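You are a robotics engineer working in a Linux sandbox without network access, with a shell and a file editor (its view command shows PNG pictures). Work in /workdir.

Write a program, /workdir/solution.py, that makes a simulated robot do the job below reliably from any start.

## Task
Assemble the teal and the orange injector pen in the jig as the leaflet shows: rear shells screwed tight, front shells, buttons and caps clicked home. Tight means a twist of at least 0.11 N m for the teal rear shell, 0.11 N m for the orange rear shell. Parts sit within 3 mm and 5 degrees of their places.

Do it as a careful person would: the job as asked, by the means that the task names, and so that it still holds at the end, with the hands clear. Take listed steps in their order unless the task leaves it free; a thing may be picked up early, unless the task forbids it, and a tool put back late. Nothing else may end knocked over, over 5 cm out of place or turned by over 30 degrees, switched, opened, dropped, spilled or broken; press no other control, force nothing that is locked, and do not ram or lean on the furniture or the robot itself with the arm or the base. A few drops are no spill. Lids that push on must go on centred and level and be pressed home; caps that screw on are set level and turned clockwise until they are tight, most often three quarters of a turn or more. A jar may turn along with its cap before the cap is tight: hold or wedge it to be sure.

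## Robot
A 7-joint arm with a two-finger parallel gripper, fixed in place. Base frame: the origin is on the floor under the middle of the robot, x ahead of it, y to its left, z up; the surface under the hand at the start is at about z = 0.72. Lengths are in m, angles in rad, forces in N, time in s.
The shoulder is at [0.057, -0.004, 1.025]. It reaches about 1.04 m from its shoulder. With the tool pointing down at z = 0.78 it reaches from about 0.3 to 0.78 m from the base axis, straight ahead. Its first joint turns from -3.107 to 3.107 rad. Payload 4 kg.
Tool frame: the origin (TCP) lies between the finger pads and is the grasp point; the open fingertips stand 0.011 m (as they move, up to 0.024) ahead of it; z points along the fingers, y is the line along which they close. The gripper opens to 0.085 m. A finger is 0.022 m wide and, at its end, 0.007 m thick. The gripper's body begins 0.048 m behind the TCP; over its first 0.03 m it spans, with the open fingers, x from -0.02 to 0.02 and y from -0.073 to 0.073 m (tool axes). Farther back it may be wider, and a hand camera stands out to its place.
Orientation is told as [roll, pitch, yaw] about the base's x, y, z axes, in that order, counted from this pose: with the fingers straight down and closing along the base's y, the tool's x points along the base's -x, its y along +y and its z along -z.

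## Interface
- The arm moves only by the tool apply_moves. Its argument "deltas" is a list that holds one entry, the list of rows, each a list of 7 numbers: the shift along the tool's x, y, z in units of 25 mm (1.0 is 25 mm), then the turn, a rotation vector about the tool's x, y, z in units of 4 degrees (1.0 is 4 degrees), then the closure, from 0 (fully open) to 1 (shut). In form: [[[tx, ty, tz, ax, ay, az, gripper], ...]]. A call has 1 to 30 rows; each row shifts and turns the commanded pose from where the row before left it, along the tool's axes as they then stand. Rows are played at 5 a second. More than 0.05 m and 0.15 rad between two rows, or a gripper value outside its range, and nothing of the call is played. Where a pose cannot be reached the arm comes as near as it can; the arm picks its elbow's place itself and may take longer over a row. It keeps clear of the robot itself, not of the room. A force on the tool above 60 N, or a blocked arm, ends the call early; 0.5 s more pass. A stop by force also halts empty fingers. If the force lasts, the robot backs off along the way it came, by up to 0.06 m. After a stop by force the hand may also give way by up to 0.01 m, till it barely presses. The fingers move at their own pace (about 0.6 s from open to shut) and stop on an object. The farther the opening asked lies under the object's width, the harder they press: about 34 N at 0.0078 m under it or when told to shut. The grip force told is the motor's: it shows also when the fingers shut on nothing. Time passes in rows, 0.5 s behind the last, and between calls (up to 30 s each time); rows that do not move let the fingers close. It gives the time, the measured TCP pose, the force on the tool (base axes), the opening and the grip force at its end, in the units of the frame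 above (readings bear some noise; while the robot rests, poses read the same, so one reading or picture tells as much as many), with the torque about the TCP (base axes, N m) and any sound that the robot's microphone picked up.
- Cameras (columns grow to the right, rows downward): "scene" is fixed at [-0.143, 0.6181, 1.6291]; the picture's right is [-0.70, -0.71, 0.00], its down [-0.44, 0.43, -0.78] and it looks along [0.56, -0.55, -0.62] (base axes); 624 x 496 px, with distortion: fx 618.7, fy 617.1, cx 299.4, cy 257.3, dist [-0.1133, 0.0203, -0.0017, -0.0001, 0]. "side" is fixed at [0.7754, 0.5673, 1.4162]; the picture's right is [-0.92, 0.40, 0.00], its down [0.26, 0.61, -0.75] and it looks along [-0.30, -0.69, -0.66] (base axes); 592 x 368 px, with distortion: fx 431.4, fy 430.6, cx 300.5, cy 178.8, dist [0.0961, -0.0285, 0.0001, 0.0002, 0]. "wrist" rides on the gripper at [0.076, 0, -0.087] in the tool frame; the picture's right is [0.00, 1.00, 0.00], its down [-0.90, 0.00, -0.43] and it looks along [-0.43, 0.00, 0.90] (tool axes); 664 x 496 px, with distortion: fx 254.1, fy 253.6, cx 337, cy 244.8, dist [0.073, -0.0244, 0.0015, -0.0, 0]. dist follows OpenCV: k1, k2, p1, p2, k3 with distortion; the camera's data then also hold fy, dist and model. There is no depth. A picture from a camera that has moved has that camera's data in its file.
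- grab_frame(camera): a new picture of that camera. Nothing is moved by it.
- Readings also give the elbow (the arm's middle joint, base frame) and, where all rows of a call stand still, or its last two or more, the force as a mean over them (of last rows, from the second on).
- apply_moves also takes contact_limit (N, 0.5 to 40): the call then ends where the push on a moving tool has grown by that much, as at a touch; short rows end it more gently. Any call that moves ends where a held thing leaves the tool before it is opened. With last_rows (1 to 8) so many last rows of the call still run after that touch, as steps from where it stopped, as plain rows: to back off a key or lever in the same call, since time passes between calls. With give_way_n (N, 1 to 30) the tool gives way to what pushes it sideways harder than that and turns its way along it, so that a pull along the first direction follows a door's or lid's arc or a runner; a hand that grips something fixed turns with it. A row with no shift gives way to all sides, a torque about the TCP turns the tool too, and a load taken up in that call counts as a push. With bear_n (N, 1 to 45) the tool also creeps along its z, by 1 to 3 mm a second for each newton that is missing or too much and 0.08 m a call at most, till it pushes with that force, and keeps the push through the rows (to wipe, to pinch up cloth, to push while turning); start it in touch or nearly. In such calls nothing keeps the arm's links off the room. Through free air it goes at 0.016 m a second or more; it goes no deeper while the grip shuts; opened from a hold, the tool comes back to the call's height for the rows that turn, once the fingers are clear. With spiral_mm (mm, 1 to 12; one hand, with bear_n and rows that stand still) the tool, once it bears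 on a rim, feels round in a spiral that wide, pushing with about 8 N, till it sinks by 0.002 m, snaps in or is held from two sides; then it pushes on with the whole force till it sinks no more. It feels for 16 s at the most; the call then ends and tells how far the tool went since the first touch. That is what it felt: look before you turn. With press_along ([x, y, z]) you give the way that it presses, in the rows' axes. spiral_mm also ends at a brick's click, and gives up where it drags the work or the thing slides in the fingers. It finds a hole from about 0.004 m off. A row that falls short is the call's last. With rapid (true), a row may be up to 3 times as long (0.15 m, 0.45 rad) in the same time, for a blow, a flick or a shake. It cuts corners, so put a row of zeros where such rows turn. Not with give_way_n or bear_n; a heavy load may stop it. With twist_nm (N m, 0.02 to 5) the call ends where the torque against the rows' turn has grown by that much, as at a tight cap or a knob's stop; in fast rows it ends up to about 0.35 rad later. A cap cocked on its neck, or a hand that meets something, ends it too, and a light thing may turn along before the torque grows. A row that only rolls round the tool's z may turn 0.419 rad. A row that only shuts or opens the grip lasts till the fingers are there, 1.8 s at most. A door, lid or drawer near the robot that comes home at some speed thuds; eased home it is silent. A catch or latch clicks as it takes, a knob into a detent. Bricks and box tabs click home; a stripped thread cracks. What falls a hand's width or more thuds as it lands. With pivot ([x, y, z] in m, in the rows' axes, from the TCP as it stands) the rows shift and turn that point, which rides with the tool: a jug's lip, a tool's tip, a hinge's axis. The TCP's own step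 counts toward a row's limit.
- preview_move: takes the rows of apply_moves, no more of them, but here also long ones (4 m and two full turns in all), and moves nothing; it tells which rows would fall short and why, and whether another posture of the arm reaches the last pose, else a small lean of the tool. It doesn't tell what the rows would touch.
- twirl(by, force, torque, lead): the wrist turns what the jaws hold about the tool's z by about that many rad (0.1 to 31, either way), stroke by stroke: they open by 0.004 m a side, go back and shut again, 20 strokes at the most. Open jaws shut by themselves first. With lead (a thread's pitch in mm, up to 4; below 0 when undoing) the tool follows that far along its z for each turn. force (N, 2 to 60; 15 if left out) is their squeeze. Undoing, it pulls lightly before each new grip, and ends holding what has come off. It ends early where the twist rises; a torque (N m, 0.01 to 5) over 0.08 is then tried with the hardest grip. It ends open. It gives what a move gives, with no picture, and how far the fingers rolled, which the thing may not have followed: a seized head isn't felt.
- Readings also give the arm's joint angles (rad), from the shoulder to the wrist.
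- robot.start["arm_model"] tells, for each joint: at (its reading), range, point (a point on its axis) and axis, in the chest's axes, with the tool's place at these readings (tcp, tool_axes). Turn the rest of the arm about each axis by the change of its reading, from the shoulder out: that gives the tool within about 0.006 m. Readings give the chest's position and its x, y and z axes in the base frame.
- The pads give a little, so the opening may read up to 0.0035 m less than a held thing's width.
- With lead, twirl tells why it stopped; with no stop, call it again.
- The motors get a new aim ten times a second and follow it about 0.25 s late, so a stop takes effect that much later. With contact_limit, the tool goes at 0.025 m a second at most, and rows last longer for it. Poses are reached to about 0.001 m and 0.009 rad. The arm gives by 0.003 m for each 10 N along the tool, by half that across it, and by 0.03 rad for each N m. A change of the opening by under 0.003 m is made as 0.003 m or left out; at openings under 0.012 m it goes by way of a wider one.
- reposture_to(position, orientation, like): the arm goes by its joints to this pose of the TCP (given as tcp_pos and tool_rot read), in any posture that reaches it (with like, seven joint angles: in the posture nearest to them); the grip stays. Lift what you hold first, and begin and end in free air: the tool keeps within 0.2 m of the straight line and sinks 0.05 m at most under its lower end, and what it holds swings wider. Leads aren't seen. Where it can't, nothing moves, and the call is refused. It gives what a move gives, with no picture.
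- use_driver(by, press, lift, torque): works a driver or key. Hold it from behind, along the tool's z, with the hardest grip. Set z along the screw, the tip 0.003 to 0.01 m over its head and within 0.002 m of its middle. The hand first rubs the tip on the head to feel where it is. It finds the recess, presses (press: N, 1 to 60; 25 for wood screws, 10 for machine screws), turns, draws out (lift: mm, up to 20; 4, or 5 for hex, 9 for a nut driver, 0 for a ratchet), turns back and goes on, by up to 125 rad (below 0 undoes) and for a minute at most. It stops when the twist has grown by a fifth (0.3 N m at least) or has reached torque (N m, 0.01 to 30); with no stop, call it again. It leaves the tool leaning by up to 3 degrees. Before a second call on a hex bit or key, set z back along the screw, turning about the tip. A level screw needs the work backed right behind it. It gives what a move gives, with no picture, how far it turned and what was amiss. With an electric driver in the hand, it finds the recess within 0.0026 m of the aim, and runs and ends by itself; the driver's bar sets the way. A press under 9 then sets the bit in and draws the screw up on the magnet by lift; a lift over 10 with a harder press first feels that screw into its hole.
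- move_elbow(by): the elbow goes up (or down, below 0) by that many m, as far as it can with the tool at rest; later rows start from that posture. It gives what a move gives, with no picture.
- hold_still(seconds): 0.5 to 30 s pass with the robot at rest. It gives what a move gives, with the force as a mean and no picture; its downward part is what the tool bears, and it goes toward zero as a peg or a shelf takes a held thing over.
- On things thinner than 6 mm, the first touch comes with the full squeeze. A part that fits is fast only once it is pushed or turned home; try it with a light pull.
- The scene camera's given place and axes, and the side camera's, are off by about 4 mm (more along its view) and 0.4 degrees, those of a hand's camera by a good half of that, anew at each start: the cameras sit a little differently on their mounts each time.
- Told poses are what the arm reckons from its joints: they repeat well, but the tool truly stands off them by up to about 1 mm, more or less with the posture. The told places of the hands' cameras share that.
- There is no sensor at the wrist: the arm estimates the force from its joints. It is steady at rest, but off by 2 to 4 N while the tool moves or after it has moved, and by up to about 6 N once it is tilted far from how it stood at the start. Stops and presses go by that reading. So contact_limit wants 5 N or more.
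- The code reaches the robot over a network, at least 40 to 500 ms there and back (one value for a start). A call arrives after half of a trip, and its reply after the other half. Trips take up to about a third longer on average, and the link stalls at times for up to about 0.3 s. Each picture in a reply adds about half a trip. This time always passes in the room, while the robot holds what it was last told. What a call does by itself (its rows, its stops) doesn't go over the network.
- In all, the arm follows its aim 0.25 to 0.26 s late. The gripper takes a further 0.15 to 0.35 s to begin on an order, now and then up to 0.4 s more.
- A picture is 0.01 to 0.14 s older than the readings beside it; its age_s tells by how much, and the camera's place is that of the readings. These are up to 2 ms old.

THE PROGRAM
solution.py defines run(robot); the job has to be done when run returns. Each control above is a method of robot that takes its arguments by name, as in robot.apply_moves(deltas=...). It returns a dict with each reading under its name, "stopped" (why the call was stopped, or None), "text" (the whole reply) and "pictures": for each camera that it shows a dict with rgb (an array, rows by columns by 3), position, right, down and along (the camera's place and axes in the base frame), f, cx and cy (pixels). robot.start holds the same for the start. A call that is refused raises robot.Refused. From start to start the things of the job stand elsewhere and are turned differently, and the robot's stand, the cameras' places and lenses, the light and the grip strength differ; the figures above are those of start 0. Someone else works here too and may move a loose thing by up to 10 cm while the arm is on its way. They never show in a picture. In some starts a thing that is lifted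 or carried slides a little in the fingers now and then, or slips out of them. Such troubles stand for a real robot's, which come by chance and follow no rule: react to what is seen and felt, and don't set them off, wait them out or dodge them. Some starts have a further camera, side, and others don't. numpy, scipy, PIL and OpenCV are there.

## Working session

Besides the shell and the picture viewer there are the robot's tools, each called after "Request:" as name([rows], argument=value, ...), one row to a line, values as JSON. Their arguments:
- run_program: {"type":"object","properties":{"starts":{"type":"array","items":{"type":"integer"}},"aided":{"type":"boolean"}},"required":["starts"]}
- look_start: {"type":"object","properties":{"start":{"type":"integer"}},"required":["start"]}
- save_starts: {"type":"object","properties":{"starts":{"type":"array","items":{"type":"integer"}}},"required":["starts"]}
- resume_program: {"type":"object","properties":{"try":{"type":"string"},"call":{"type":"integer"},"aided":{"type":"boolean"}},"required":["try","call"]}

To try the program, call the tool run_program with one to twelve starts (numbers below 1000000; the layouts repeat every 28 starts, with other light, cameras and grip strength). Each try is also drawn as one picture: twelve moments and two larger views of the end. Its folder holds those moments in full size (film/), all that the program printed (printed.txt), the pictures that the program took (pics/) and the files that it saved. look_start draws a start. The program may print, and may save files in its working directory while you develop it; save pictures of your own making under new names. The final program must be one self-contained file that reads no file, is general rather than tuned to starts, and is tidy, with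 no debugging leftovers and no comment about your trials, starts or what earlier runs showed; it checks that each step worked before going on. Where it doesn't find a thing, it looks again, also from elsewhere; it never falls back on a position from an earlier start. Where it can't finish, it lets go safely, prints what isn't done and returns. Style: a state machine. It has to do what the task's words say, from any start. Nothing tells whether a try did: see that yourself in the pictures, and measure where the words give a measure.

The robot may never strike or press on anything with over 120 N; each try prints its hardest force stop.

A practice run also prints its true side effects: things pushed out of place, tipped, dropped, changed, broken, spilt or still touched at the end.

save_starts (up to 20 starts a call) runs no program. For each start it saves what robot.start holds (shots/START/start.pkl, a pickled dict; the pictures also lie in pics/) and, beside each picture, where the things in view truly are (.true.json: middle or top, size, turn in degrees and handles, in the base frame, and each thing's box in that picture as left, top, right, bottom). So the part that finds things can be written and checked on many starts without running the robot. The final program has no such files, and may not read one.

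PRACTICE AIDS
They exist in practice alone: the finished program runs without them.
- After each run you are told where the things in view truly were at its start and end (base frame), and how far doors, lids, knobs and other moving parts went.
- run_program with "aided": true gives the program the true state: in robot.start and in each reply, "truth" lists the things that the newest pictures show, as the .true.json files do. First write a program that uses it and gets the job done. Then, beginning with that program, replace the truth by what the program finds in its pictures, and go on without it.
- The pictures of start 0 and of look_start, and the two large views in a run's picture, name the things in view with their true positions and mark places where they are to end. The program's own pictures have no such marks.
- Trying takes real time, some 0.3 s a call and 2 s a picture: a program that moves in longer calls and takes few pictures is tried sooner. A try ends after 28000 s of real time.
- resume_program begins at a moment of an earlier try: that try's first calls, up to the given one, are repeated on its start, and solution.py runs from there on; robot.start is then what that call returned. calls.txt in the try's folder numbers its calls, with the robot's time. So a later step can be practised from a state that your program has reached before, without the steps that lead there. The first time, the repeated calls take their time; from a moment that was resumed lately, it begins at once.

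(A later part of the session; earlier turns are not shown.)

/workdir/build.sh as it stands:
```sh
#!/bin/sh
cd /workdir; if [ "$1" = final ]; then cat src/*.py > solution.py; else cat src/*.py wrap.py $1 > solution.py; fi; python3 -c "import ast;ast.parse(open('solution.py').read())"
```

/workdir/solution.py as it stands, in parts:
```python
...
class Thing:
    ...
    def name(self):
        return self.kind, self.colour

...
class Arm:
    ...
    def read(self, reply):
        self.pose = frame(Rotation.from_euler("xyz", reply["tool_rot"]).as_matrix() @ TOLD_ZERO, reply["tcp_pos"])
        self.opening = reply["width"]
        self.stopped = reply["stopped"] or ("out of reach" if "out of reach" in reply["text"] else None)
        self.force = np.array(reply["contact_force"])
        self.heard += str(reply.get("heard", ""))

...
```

Request:
run_program(starts=[146404,22252,41880,921343,796413,965790,978933,521165])

```text
start 146404: the program ran to its end; ended at 798 s after 448 calls; force stops 0; side effects: none; picture: runs/039_start146404/film.png
truly, at the start (base frame, m): teal nose cap middle [0.544, 0.343, 0.748], turned -89.0 degrees; teal labelled syringe middle [0.783, 0.423, 0.761], turned -56.0 degrees; plunger rod middle [0.626, 0.131, 0.761], turned -137.0 degrees; drive spring middle [0.716, 0.185, 0.737], turned -102.0 degrees; orange nose cap middle [0.542, -0.075, 0.748], turned -55.0 degrees; orange labelled syringe middle [0.515, 0.199, 0.761], turned -113.0 degrees; plunger rod middle [0.685, 0.005, 0.749], turned 99.0 degrees; drive spring middle [0.65, 0.208, 0.749], turned 7.0 degrees; teal front shell middle [0.603, 0.464, 0.767], turned -89.0 degrees; teal rear shell middle [0.665, 0.465, 0.774], turned -89.0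 degrees; teal trigger button middle [0.558, 0.454, 0.74], turned 153.0 degrees; teal safety cap middle [0.606, 0.344, 0.743], turned -89.0 degrees; orange front shell middle [0.662, -0.137, 0.767], turned -55.0 degrees; orange rear shell middle [0.699, -0.112, 0.775], turned -136.0 degrees; orange trigger button middle [0.611, -0.172, 0.74], turned -55.0 degrees; orange safety cap middle [0.592, -0.039, 0.743], turned -55.0 degrees
truly, at the end (base frame, m): teal nose cap middle [0.624, 0.19, 0.748], turned -149.0 degrees; teal labelled syringe middle [0.624, 0.19, 0.78], turned -66.0 degrees; plunger rod middle [0.626, 0.101, 0.832], turned -140.0 degrees; drive spring middle [0.625, 0.191, 0.853], turned 36.0 degrees; orange nose cap middle [0.625, 0.1, 0.748], turned -37.0 degrees; orange labelled syringe middle [0.626, 0.101, 0.78], turned -125.0 degrees; plunger rod middle [0.625, 0.19, 0.832], turned -17.0 degrees; drive spring middle [0.627, 0.102, 0.853], turned 30.0 degrees; teal front shell middle [0.624, 0.19, 0.771], turned -154.0 degrees; teal rear shell middle [0.624, 0.19, 0.84], turned -152.0 degrees; teal trigger button middle [0.558, 0.454, 0.74], turned 153.0 degrees; teal safety cap middle [0.606, 0.344, 0.743], turned -89.0 degrees; orange front shell middle [0.625, 0.1, 0.771], turned -64.0 degrees; orange rear shell middle [0.699, -0.113, 0.775], turned -144.0 degrees; orange trigger button middle [0.605, -0.163, 0.74], turned -61.0 degrees; orange safety cap middle [0.602, -0.028, 0.743], turned -62.0 degrees

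start 22252: the program ran to its end; ended at 820 s after 465 calls; force stops 0; side effects: none; picture: runs/039_start22252/film.png
truly, at the start (base frame, m): teal nose cap middle [0.544, 0.343, 0.748], turned -89.0 degrees; teal labelled syringe middle [0.783, 0.423, 0.761], turned -56.0 degrees; plunger rod middle [0.626, 0.131, 0.761], turned -137.0 degrees; drive spring middle [0.716, 0.185, 0.737], turned -102.0 degrees; orange nose cap middle [0.542, -0.075, 0.748], turned -55.0 degrees; orange labelled syringe middle [0.515, 0.199, 0.761], turned -113.0 degrees; plunger rod middle [0.685, 0.005, 0.749], turned 99.0 degrees; drive spring middle [0.65, 0.208, 0.749], turned 7.0 degrees; teal front shell middle [0.603, 0.464, 0.767], turned -89.0 degrees; teal rear shell middle [0.665, 0.465, 0.774], turned -89.0 degrees; teal trigger button middle [0.558, 0.454, 0.74], turned 153.0 degrees; teal safety cap middle [0.606, 0.344, 0.743], turned -89.0 degrees; orange front shell middle [0.662, -0.137, 0.767], turned -55.0 degrees; orange rear shell middle [0.699, -0.112, 0.775], turned -136.0 degrees; orange trigger button middle [0.611, -0.172, 0.74], turned -55.0 degrees; orange safety cap middle [0.592, -0.039, 0.743], turned -55.0 degrees
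truly, at the end (base frame, m): teal nose cap middle [0.625, 0.191, 0.748], turned -133.0 degrees; teal labelled syringe middle [0.625, 0.191, 0.78], turned -65.0 degrees; plunger rod middle [0.625, 0.1, 0.832], turned -140.0 degrees; drive spring middle [0.625, 0.191, 0.853], turned 22.0 degrees; orange nose cap middle [0.626, 0.1, 0.748], turned -37.0 degrees; orange labelled syringe middle [0.625, 0.1, 0.78], turned -125.0 degrees; plunger rod middle [0.625, 0.191, 0.832], turned -17.0 degrees; drive spring middle [0.627, 0.1, 0.853], turned 12.0 degrees; teal front shell middle [0.625, 0.191, 0.771], turned -152.0 degrees; teal rear shell middle [0.625, 0.191, 0.84], turned -150.0 degrees; teal trigger button middle [0.558, 0.454, 0.74], turned 153.0 degrees; teal safety cap middle [0.606, 0.344, 0.743], turned -89.0 degrees; orange front shell middle [0.626, 0.1, 0.771], turned -65.0 degrees; orange rear shell middle [0.698, -0.112, 0.775], turned -144.0 degrees; orange trigger button middle [0.605, -0.162, 0.74], turned -61.0 degrees; orange safety cap middle [0.601, -0.027, 0.743], turned -61.0 degrees

start 41880: the program ran to its end; ended at 889 s after 465 calls; force stops 0; side effects: none; picture: runs/039_start41880/film.png
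truly, at the start (base frame, m): teal nose cap middle [0.544, 0.343, 0.748], turned -89.0 degrees; teal labelled syringe middle [0.783, 0.423, 0.761], turned -56.0 degrees; plunger rod middle [0.626, 0.131, 0.761], turned -137.0 degrees; drive spring middle [0.716, 0.185, 0.737], turned -102.0 degrees; orange nose cap middle [0.542, -0.075, 0.748], turned -55.0 degrees; orange labelled syringe middle [0.515, 0.199, 0.761], turned -113.0 degrees; plunger rod middle [0.685, 0.005, 0.749], turned 99.0 degrees; drive spring middle [0.65, 0.208, 0.749], turned 7.0 degrees; teal front shell middle [0.604, 0.464, 0.767], turned -89.0 degrees; teal rear shell middle [0.666, 0.465, 0.774], turned -89.0 degrees; teal trigger button middle [0.558, 0.454, 0.74], turned 153.0 degrees; teal safety cap middle [0.606, 0.344, 0.743], turned -89.0 degrees; orange front shell middle [0.662, -0.137, 0.767], turned -55.0 degrees; orange rear shell middle [0.699, -0.112, 0.775], turned -136.0 degrees; orange trigger button middle [0.611, -0.173, 0.74], turned -55.0 degrees; orange safety cap middle [0.592, -0.039, 0.743], turned -55.0 degrees
truly, at the end (base frame, m): teal nose cap middle [0.625, 0.19, 0.748], turned -70.0 degrees; teal labelled syringe middle [0.625, 0.19, 0.78], turned -3.0 degrees; plunger rod middle [0.626, 0.1, 0.832], turned -140.0 degrees; drive spring middle [0.625, 0.189, 0.853], turned -126.0 degrees; orange nose cap middle [0.626, 0.1, 0.748], turned -37.0 degrees; orange labelled syringe middle [0.625, 0.101, 0.78], turned -125.0 degrees; plunger rod middle [0.625, 0.19, 0.832], turned 45.0 degrees; drive spring middle [0.626, 0.1, 0.853], turned -33.0 degrees; teal front shell middle [0.625, 0.19, 0.771], turned -91.0 degrees; teal rear shell middle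 [0.625, 0.19, 0.84], turned -88.0 degrees; teal trigger button middle [0.558, 0.454, 0.74], turned 153.0 degrees; teal safety cap middle [0.606, 0.344, 0.743], turned -89.0 degrees; orange front shell middle [0.626, 0.1, 0.771], turned -64.0 degrees; orange rear shell middle [0.699, -0.113, 0.775], turned -144.0 degrees; orange trigger button middle [0.605, -0.162, 0.74], turned -62.0 degrees; orange safety cap middle [0.603, -0.027, 0.743], turned -62.0 degrees

start 921343: the program ran to its end; ended at 897 s after 504 calls; force stops 0; side effects: none; picture: runs/039_start921343/film.png
truly, at the start (base frame, m): teal nose cap middle [0.648, 0.21, 0.748], turned -99.0 degrees; teal labelled syringe middle [0.58, 0.105, 0.761], turned 26.0 degrees; plunger rod middle [0.578, 0.058, 0.749], turned -20.0 degrees; drive spring middle [0.568, 0.365, 0.737], turned -5.0 degrees; orange nose cap middle [0.652, -0.098, 0.748], turned -95.0 degrees; orange labelled syringe middle [0.799, -0.119, 0.773], turned 173.0 degrees; plunger rod middle [0.707, -0.283, 0.749], turned -115.0 degrees; drive spring middle [0.67, 0.087, 0.749], turned -102.0 degrees; teal front shell middle [0.727, 0.319, 0.767], turned -99.0 degrees; teal rear shell middle [0.788, 0.31, 0.774], turned -99.0 degrees; teal trigger button middle [0.665, 0.328, 0.74], turned -99.0 degrees; teal safety cap middle [0.709, 0.2, 0.743], turned -99.0 degrees; orange front shell middle [0.704, -0.223, 0.767], turned -95.0 degrees; orange rear shell middle [0.765, -0.228, 0.774], turned -95.0 degrees; orange trigger button middle [0.642, -0.218, 0.74], turned -95.0 degrees; orange safety cap middle [0.714, -0.103, 0.743], turned -95.0 degrees
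truly, at the end (base frame, m): teal nose cap middle [0.675, 0.09, 0.748], turned -152.0 degrees; teal labelled syringe middle [0.675, 0.09, 0.78], turned -20.0 degrees; plunger rod middle [0.675, 0.09, 0.832], turned -61.0 degrees; drive spring middle [0.676, 0.001, 0.853], turned -51.0 degrees; orange nose cap middle [0.675, 0.001, 0.748], turned -132.0 degrees; orange labelled syringe middle [0.676, 0.001, 0.78], turned 138.0 degrees; plunger rod middle [0.676, 0.001, 0.832], turned -138.0 degrees; drive spring middle [0.675, 0.09, 0.853], turned -114.0 degrees; teal front shell middle [0.675, 0.09, 0.771], turned -157.0 degrees; teal rear shell middle [0.675, 0.09, 0.84], turned -155.0 degrees; teal trigger button middle [0.675, 0.09, 0.883], turned -103.0 degrees; teal safety cap middle [0.675, 0.09, 0.887], turned -91.0 degrees; orange front shell middle [0.675, 0.001, 0.771], turned -122.0 degrees; orange rear shell middle [0.675, 0.001, 0.84], turned -108.0 degrees; orange trigger button middle [0.675, 0.001, 0.883], turned -61.0 degrees; orange safety cap middle [0.675, 0.001, 0.886], turned -57.0 degrees

start 796413: the program ran to its end; ended at 1098 s after 497 calls; force stops 0; side effects: none; picture: runs/039_start796413/film.png
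truly, at the start (base frame, m): teal nose cap middle [0.487, 0.277, 0.748], turned -92.0 degrees; teal labelled syringe middle [0.714, 0.12, 0.761], turned 39.0 degrees; plunger rod middle [0.537, 0.111, 0.749], turned 109.0 degrees; drive spring middle [0.791, 0.366, 0.737], turned -64.0 degrees; orange nose cap middle [0.566, -0.078, 0.748], turned -97.0 degrees; orange labelled syringe middle [0.647, -0.013, 0.761], turned 94.0 degrees; plunger rod middle [0.777, 0.05, 0.749], turned 40.0 degrees; drive spring middle [0.763, 0.124, 0.737], turned -78.0 degrees; teal front shell middle [0.552, 0.395, 0.767], turned -92.0 degrees; teal rear shell middle [0.614, 0.393, 0.774], turned -92.0 degrees; teal trigger button middle [0.49, 0.397, 0.74], turned -92.0 degrees; teal safety cap middle [0.549, 0.275, 0.743], turned -92.0 degrees; orange front shell middle [0.613, -0.204, 0.767], turned -97.0 degrees; orange rear shell middle [0.674, -0.212, 0.774], turned -97.0 degrees; orange trigger button middle [0.551, -0.197, 0.74], turned -97.0 degrees; orange safety cap middle [0.628, -0.085, 0.743], turned -97.0 degrees
truly, at the end (base frame, m): teal nose cap middle [0.625, 0.14, 0.748], turned -93.0 degrees; teal labelled syringe middle [0.624, 0.141, 0.78], turned -61.0 degrees; plunger rod middle [0.624, 0.141, 0.832], turned 67.0 degrees; drive spring middle [0.626, 0.05, 0.853], turned -143.0 degrees; orange nose cap middle [0.625, 0.05, 0.748], turned -159.0 degrees; orange labelled syringe middle [0.625, 0.05, 0.78], turned 58.0 degrees; plunger rod middle [0.626, 0.05, 0.832], turned 147.0 degrees; drive spring middle [0.624, 0.141, 0.853], turned 51.0 degrees; teal front shell middle [0.625, 0.14, 0.771], turned -166.0 degrees; teal rear shell middle [0.625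, 0.14, 0.84], turned -155.0 degrees; teal trigger button middle [0.625, 0.14, 0.883], turned -103.0 degrees; teal safety cap middle [0.625, 0.14, 0.886], turned -90.0 degrees; orange front shell middle [0.625, 0.05, 0.771], turned -116.0 degrees; orange rear shell middle [0.625, 0.05, 0.84], turned -73.0 degrees; orange trigger button middle [0.625, 0.05, 0.883], turned -72.0 degrees; orange safety cap middle [0.625, 0.05, 0.886], turned -55.0 degrees

start 965790: the program ran to its end; ended at 987 s after 487 calls; force stops 0; side effects: none; picture: runs/039_start965790/film.png
truly, at the start (base frame, m): teal nose cap middle [0.472, 0.078, 0.748], turned -112.0 degrees; teal labelled syringe middle [0.665, -0.203, 0.761], turned 82.0 degrees; plunger rod middle [0.632, 0.091, 0.761], turned 49.0 degrees; drive spring middle [0.721, 0.156, 0.737], turned 164.0 degrees; orange nose cap middle [0.484, -0.338, 0.748], turned -106.0 degrees; orange labelled syringe middle [0.491, -0.382, 0.773], turned 150.0 degrees; plunger rod middle [0.727, -0.324, 0.749], turned -127.0 degrees; drive spring middle [0.463, -0.061, 0.737], turned -85.0 degrees; teal front shell middle [0.574, 0.166, 0.767], turned -112.0 degrees; teal rear shell middle [0.632, 0.143, 0.774], turned -112.0 degrees; teal trigger button middle [0.517, 0.189, 0.74], turned -112.0 degrees; teal safety cap middle [0.53, 0.055, 0.743], turned -112.0 degrees; orange front shell middle [0.511, -0.471, 0.767], turned -106.0 degrees; orange rear shell middle [0.57, -0.488, 0.774], turned -106.0 degrees; orange trigger button middle [0.451, -0.454, 0.74], turned -106.0 degrees; orange safety cap middle [0.543, -0.355, 0.743], turned -106.0 degrees
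truly, at the end (base frame, m): teal nose cap middle [0.576, -0.11, 0.748], turned -57.0 degrees; teal labelled syringe middle [0.576, -0.109, 0.78], turned 161.0 degrees; plunger rod middle [0.576, -0.109, 0.832], turned 43.0 degrees; drive spring middle [0.577, -0.2, 0.853], turned 88.0 degrees; orange nose cap middle [0.576, -0.2, 0.748], turned -82.0 degrees; orange labelled syringe middle [0.576, -0.2, 0.78], turned 127.0 degrees; plunger rod middle [0.575, -0.2, 0.832], turned -167.0 degrees; drive spring middle [0.575, -0.109, 0.853], turned -28.0 degrees; teal front shell middle [0.576, -0.11, 0.771], turned -64.0 degrees; teal rear shell middle [0.576, -0.11, 0.84], turned -60.0 degrees; teal trigger button middle [0.576, -0.11, 0.883], turned -112.0 degrees; teal safety cap middle [0.576, -0.11, 0.887], turned -143.0 degrees; orange front shell middle [0.576, -0.2, 0.771], turned -154.0 degrees; orange rear shell middle [0.576, -0.2, 0.84], turned 150.0 degrees; orange trigger button middle [0.576, -0.2, 0.883], turned -94.0 degrees; orange safety cap middle [0.576, -0.2, 0.886], turned -92.0 degrees

start 978933: the program ran to its end; ended at 910 s after 485 calls; force stops 0; side effects: none; picture: runs/039_start978933/film.png
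truly, at the start (base frame, m): teal nose cap middle [0.612, 0.188, 0.748], turned -76.0 degrees; teal labelled syringe middle [0.507, 0.044, 0.761], turned -21.0 degrees; plunger rod middle [0.771, 0.222, 0.749], turned -133.0 degrees; drive spring middle [0.526, 0.299, 0.737], turned -176.0 degrees; orange nose cap middle [0.542, -0.134, 0.748], turned -92.0 degrees; orange labelled syringe middle [0.767, -0.056, 0.761], turned -116.0 degrees; plunger rod middle [0.703, -0.013, 0.749], turned 93.0 degrees; drive spring middle [0.597, -0.217, 0.749], turned 37.0 degrees; teal front shell middle [0.644, 0.319, 0.767], turned -76.0 degrees; teal rear shell middle [0.704, 0.334, 0.774], turned -76.0 degrees; teal trigger button middle [0.583, 0.305, 0.74], turned -76.0 degrees; teal safety cap middle [0.672, 0.203, 0.743], turned -76.0 degrees; orange front shell middle [0.6, -0.256, 0.767], turned -92.0 degrees; orange rear shell middle [0.662, -0.258, 0.774], turned -92.0 degrees; orange trigger button middle [0.538, -0.254, 0.74], turned -92.0 degrees; orange safety cap middle [0.604, -0.136, 0.743], turned -92.0 degrees
truly, at the end (base frame, m): teal nose cap middle [0.625, 0.091, 0.748], turned -143.0 degrees; teal labelled syringe middle [0.626, 0.09, 0.78], turned -72.0 degrees; plunger rod middle [0.626, 0.001, 0.832], turned 61.0 degrees; drive spring middle [0.627, 0.09, 0.853], turned 47.0 degrees; orange nose cap middle [0.626, 0.001, 0.748], turned -61.0 degrees; orange labelled syringe middle [0.626, 0.001, 0.78], turned -7.0 degrees; plunger rod middle [0.626, 0.09, 0.832], turned 4.0 degrees; drive spring middle [0.627, 0.001, 0.853], turned 43.0 degrees; teal front shell middle [0.625, 0.091, 0.771], turned -149.0 degrees; teal rear shell middle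 [0.625, 0.091, 0.84], turned -146.0 degrees; teal trigger button middle [0.625, 0.091, 0.883], turned -81.0 degrees; teal safety cap middle [0.625, 0.091, 0.886], turned -55.0 degrees; orange front shell middle [0.626, 0.001, 0.771], turned -113.0 degrees; orange rear shell middle [0.626, 0.001, 0.84], turned -70.0 degrees; orange trigger button middle [0.626, 0.001, 0.883], turned -52.0 degrees; orange safety cap middle [0.625, 0.001, 0.886], turned -48.0 degrees

start 521165: the program ran to its end; ended at 1090 s after 543 calls; force stops 0; side effects: none; picture: runs/039_start521165/film.png
truly, at the start (base frame, m): teal nose cap middle [0.527, 0.055, 0.748], turned -78.0 degrees; teal labelled syringe middle [0.494, 0.261, 0.761], turned 20.0 degrees; plunger rod middle [0.746, 0.136, 0.749], turned -75.0 degrees; drive spring middle [0.76, 0.284, 0.737], turned -81.0 degrees; orange nose cap middle [0.591, -0.185, 0.748], turned -106.0 degrees; orange labelled syringe middle [0.597, -0.104, 0.773], turned -4.0 degrees; plunger rod middle [0.647, -0.035, 0.761], turned 128.0 degrees; drive spring middle [0.488, -0.307, 0.737], turned -149.0 degrees; teal front shell middle [0.562, 0.185, 0.767], turned -78.0 degrees; teal rear shell middle [0.623, 0.198, 0.774], turned -78.0 degrees; teal trigger button middle [0.501, 0.172, 0.74], turned -78.0 degrees; teal safety cap middle [0.587, 0.068, 0.743], turned -78.0 degrees; orange front shell middle [0.618, -0.317, 0.767], turned -106.0 degrees; orange rear shell middle [0.677, -0.334, 0.774], turned -106.0 degrees; orange trigger button middle [0.558, -0.3, 0.74], turned -106.0 degrees; orange safety cap middle [0.65, -0.201, 0.743], turned -106.0 degrees
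truly, at the end (base frame, m): teal nose cap middle [0.625, -0.01, 0.748], turned -133.0 degrees; teal labelled syringe middle [0.625, -0.01, 0.78], turned -57.0 degrees; plunger rod middle [0.625, -0.1, 0.832], turned -54.0 degrees; drive spring middle [0.626, -0.01, 0.853], turned -107.0 degrees; orange nose cap middle [0.626, -0.1, 0.748], turned -57.0 degrees; orange labelled syringe middle [0.625, -0.1, 0.78], turned 37.0 degrees; plunger rod middle [0.625, -0.01, 0.832], turned 82.0 degrees; drive spring middle [0.626, -0.101, 0.853], turned -116.0 degrees; teal front shell middle [0.625, -0.01, 0.771], turned -145.0 degrees; teal rear shell middle [0.625, -0.01, 0.84], turned -99.0 degrees; teal trigger button middle [0.625, -0.01, 0.883], turned -98.0 degrees; teal safety cap middle [0.625, -0.01, 0.886], turned -55.0 degrees; orange front shell middle [0.626, -0.1, 0.771], turned -48.0 degrees; orange rear shell middle [0.626, -0.1, 0.84], turned -50.0 degrees; orange trigger button middle [0.626, -0.1, 0.883], turned -101.0 degrees; orange safety cap middle [0.626, -0.1, 0.886], turned -113.0 degrees
```

```bash
cd /workdir && for d in runs/039_*; do echo "== $d: $(grep -E "Setback|Not done|Both|Traceback|END|tray_shift|pens_stand" $d/printed.txt | cut -c1-110 | tr '\n' '|')"; done; grep -h "load" runs/039_*/printed.txt | awk '{print $2}' | sort -n | uniq -c | tail -20
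```

```text
== runs/039_start146404:    pens_stand True|   tray_shift 0.00 teal front shell|   tray_shift 0.00 plunger rod|   tray_shift 0.52 orange rear shell|Setback in state lift: the orange rear shell is stuck fast|   pens_stand True|   tray_shift 0.53 orange rear shell|Setback in state lift: the orange rear shell is stuck fast|Not done: rear shell of the orange pen, trigger button of the teal pen, trigger button of the orange pen, safe|END 797.9 cpu 150.549707215 |
== runs/039_start22252:    pens_stand True|   tray_shift 0.00 spring|   tray_shift 0.00 teal nose cap|   tray_shift 0.00 teal front shell|   tray_shift 0.00 orange front shell|   tray_shift 0.00 teal syringe|   tray_shift 0.00 orange syringe|   tray_shift 0.00 plunger rod|   tray_shift 0.00 spring|   tray_shift 0.00 teal rear shell|   tray_shift 0.45 orange rear shell|Setback in state lift: the orange rear shell is stuck fast|   pens_stand True|   tray_shift 0.51 orange rear shell|Setback in state lift: the orange rear shell is stuck fast|Not done: rear shell of the orange pen, trigger button of the teal pen, trigger button of the orange pen, safe|END 820.2 cpu 149.514004395 |
== runs/039_start41880:    pens_stand True|   tray_shift 0.00 orange nose cap|   tray_shift 0.00 teal syringe|   tray_shift 0.00 plunger rod|   tray_shift 0.49 orange rear shell|Setback in state lift: the orange rear shell is stuck fast|   pens_stand True|   tray_shift 0.50 orange rear shell|Setback in state lift: the orange rear shell is stuck fast|Not done: rear shell of the orange pen, trigger button of the teal pen, trigger button of the orange pen, safe|END 888.4 cpu 145.92073894 |
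== runs/039_start521165:    pens_stand True|Both pens are assembled.|END 1090.3 cpu 109.175959188 |
== runs/039_start796413:    pens_stand True|   tray_shift 0.00 orange rear shell|Both pens are assembled.|END 1097.9 cpu 106.777572427 |
== runs/039_start921343:    pens_stand True|Both pens are assembled.|END 896.8 cpu 105.534197173 |
== runs/039_start965790:    pens_stand True|   tray_shift 0.00 teal nose cap|Both pens are assembled.|END 986.6 cpu 103.291676696 |
== runs/039_start978933:    pens_stand True|   tray_shift 0.00 teal nose cap|   tray_shift 0.00 teal trigger button|Both pens are assembled.|END 909.7 cpu 106.006939695 |
      6 1.3
      1 1.4
      4 1.5
      5 1.6
      6 1.7
      4 1.8
      4 1.9
      2 2.0
      1 2.1
      3 2.2
      1 2.3
      1 2.5
      1 2.8
      1 3.1
      1 3.2
      2 3.5
      1 3.6
      2 3.7
      1 3.8
      1 4.4
```

View /workdir/runs/039_start146404/film.png

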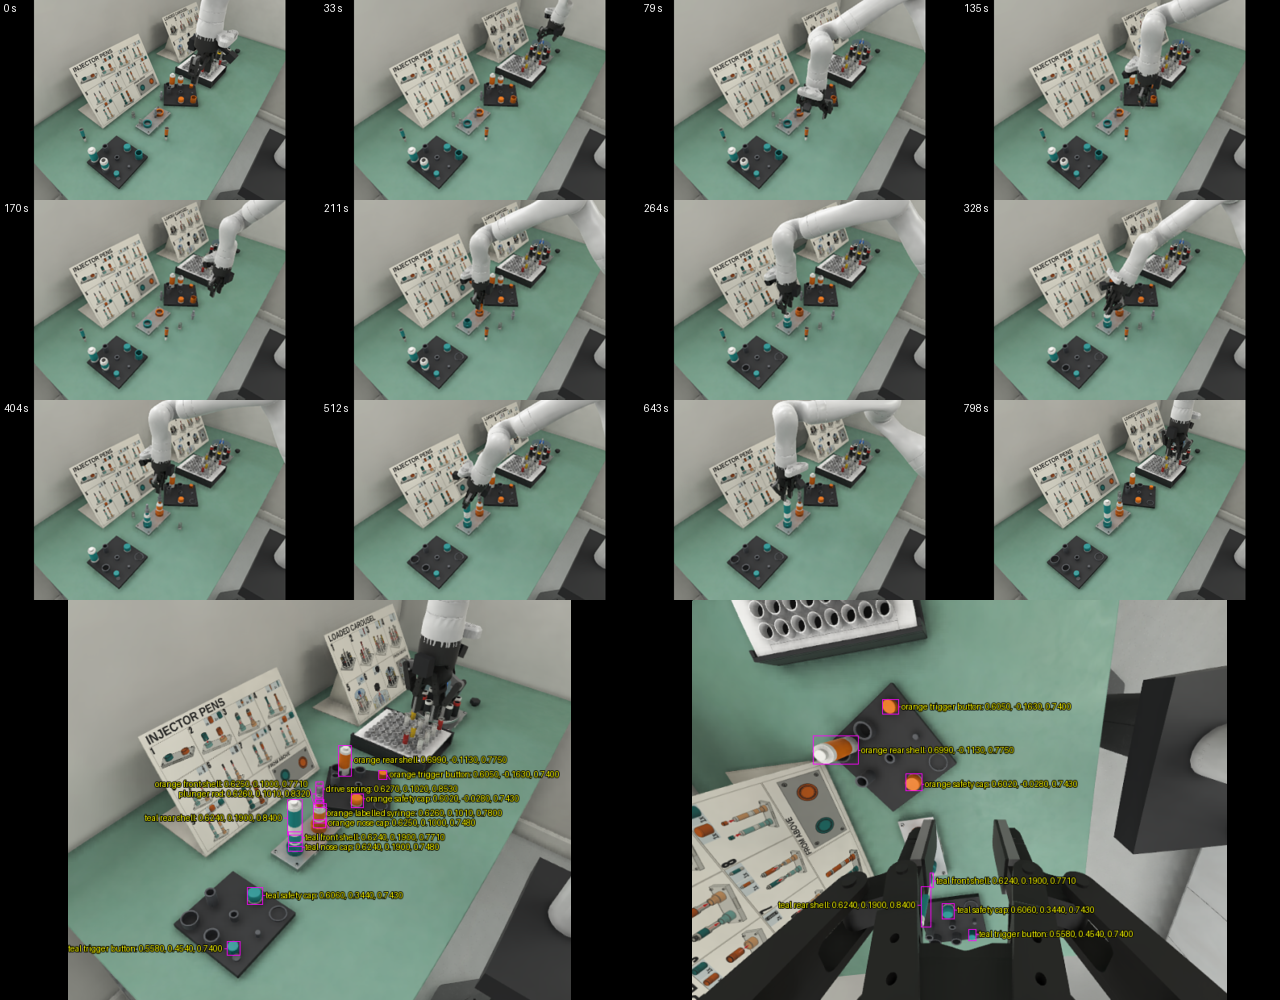

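```bash
cd /workdir && rm -rf src_v8 && cp -r src src_v8 && ./build.sh final && cp solution.py final_v8.py && md5sum solution.py && (python3 -m pyflakes solution.py 2>/dev/null || echo "no pyflakes"); python3 - <<'E'
import ast,re,collections
s=open('/workdir/solution.py').read()
t=ast.parse(s)
names=[]
for n in t.body:
    if isinstance(n,(ast.FunctionDef,ast.ClassDef)):
        names.append(n.name)
        if isinstance(n,ast.ClassDef):
            names+= [m.name for m in n.body if isinstance(m,ast.FunctionDef) and not m.name.startswith('__')]
    elif isinstance(n,ast.Assign):
        for x in n.targets:
            names+=[y.id for y in ast.walk(x) if isinstance(y,ast.Name)]
    elif isinstance(n,(ast.Import,ast.ImportFrom)):
        names+=[(a.asname or a.name) for a in n.names]
for n in names:
    if len(re.findall(r'\b'+re.escape(n)+r'\b',s))<2: print('unused',n)
print(max(len(l) for l in s.splitlines()), len(s.splitlines()))
print([l for l in s.splitlines() if re.search(r'\b(open\(|truth|pickle|trial|debug|TODO|run \d|start \d)',l)])
E
```

```text
74390fb333a66dc5d268964d65850ce4  solution.py
no pyflakes
120 1743
[]
FINAL build (src_v7) planned starts, one per layout, random order: [696321, 149021, 167066, 51180, 862290, 188960, 168055, 455265, 339982, 262053, 353395, 332906, 387240, 629057, 123559, 542951, 190914, 544212, 742544, 340852, 84694, 945183, 391685, 455159, 13964, 977407, 458442, 716293]
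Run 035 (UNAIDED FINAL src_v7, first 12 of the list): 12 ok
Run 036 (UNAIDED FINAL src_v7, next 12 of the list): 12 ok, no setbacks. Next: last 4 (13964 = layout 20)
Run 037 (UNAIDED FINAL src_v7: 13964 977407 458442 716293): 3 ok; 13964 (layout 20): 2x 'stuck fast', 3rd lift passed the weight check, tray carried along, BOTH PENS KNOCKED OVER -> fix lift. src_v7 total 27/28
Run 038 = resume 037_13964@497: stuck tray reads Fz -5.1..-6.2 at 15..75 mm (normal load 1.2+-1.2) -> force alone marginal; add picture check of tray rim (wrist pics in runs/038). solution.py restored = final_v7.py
```

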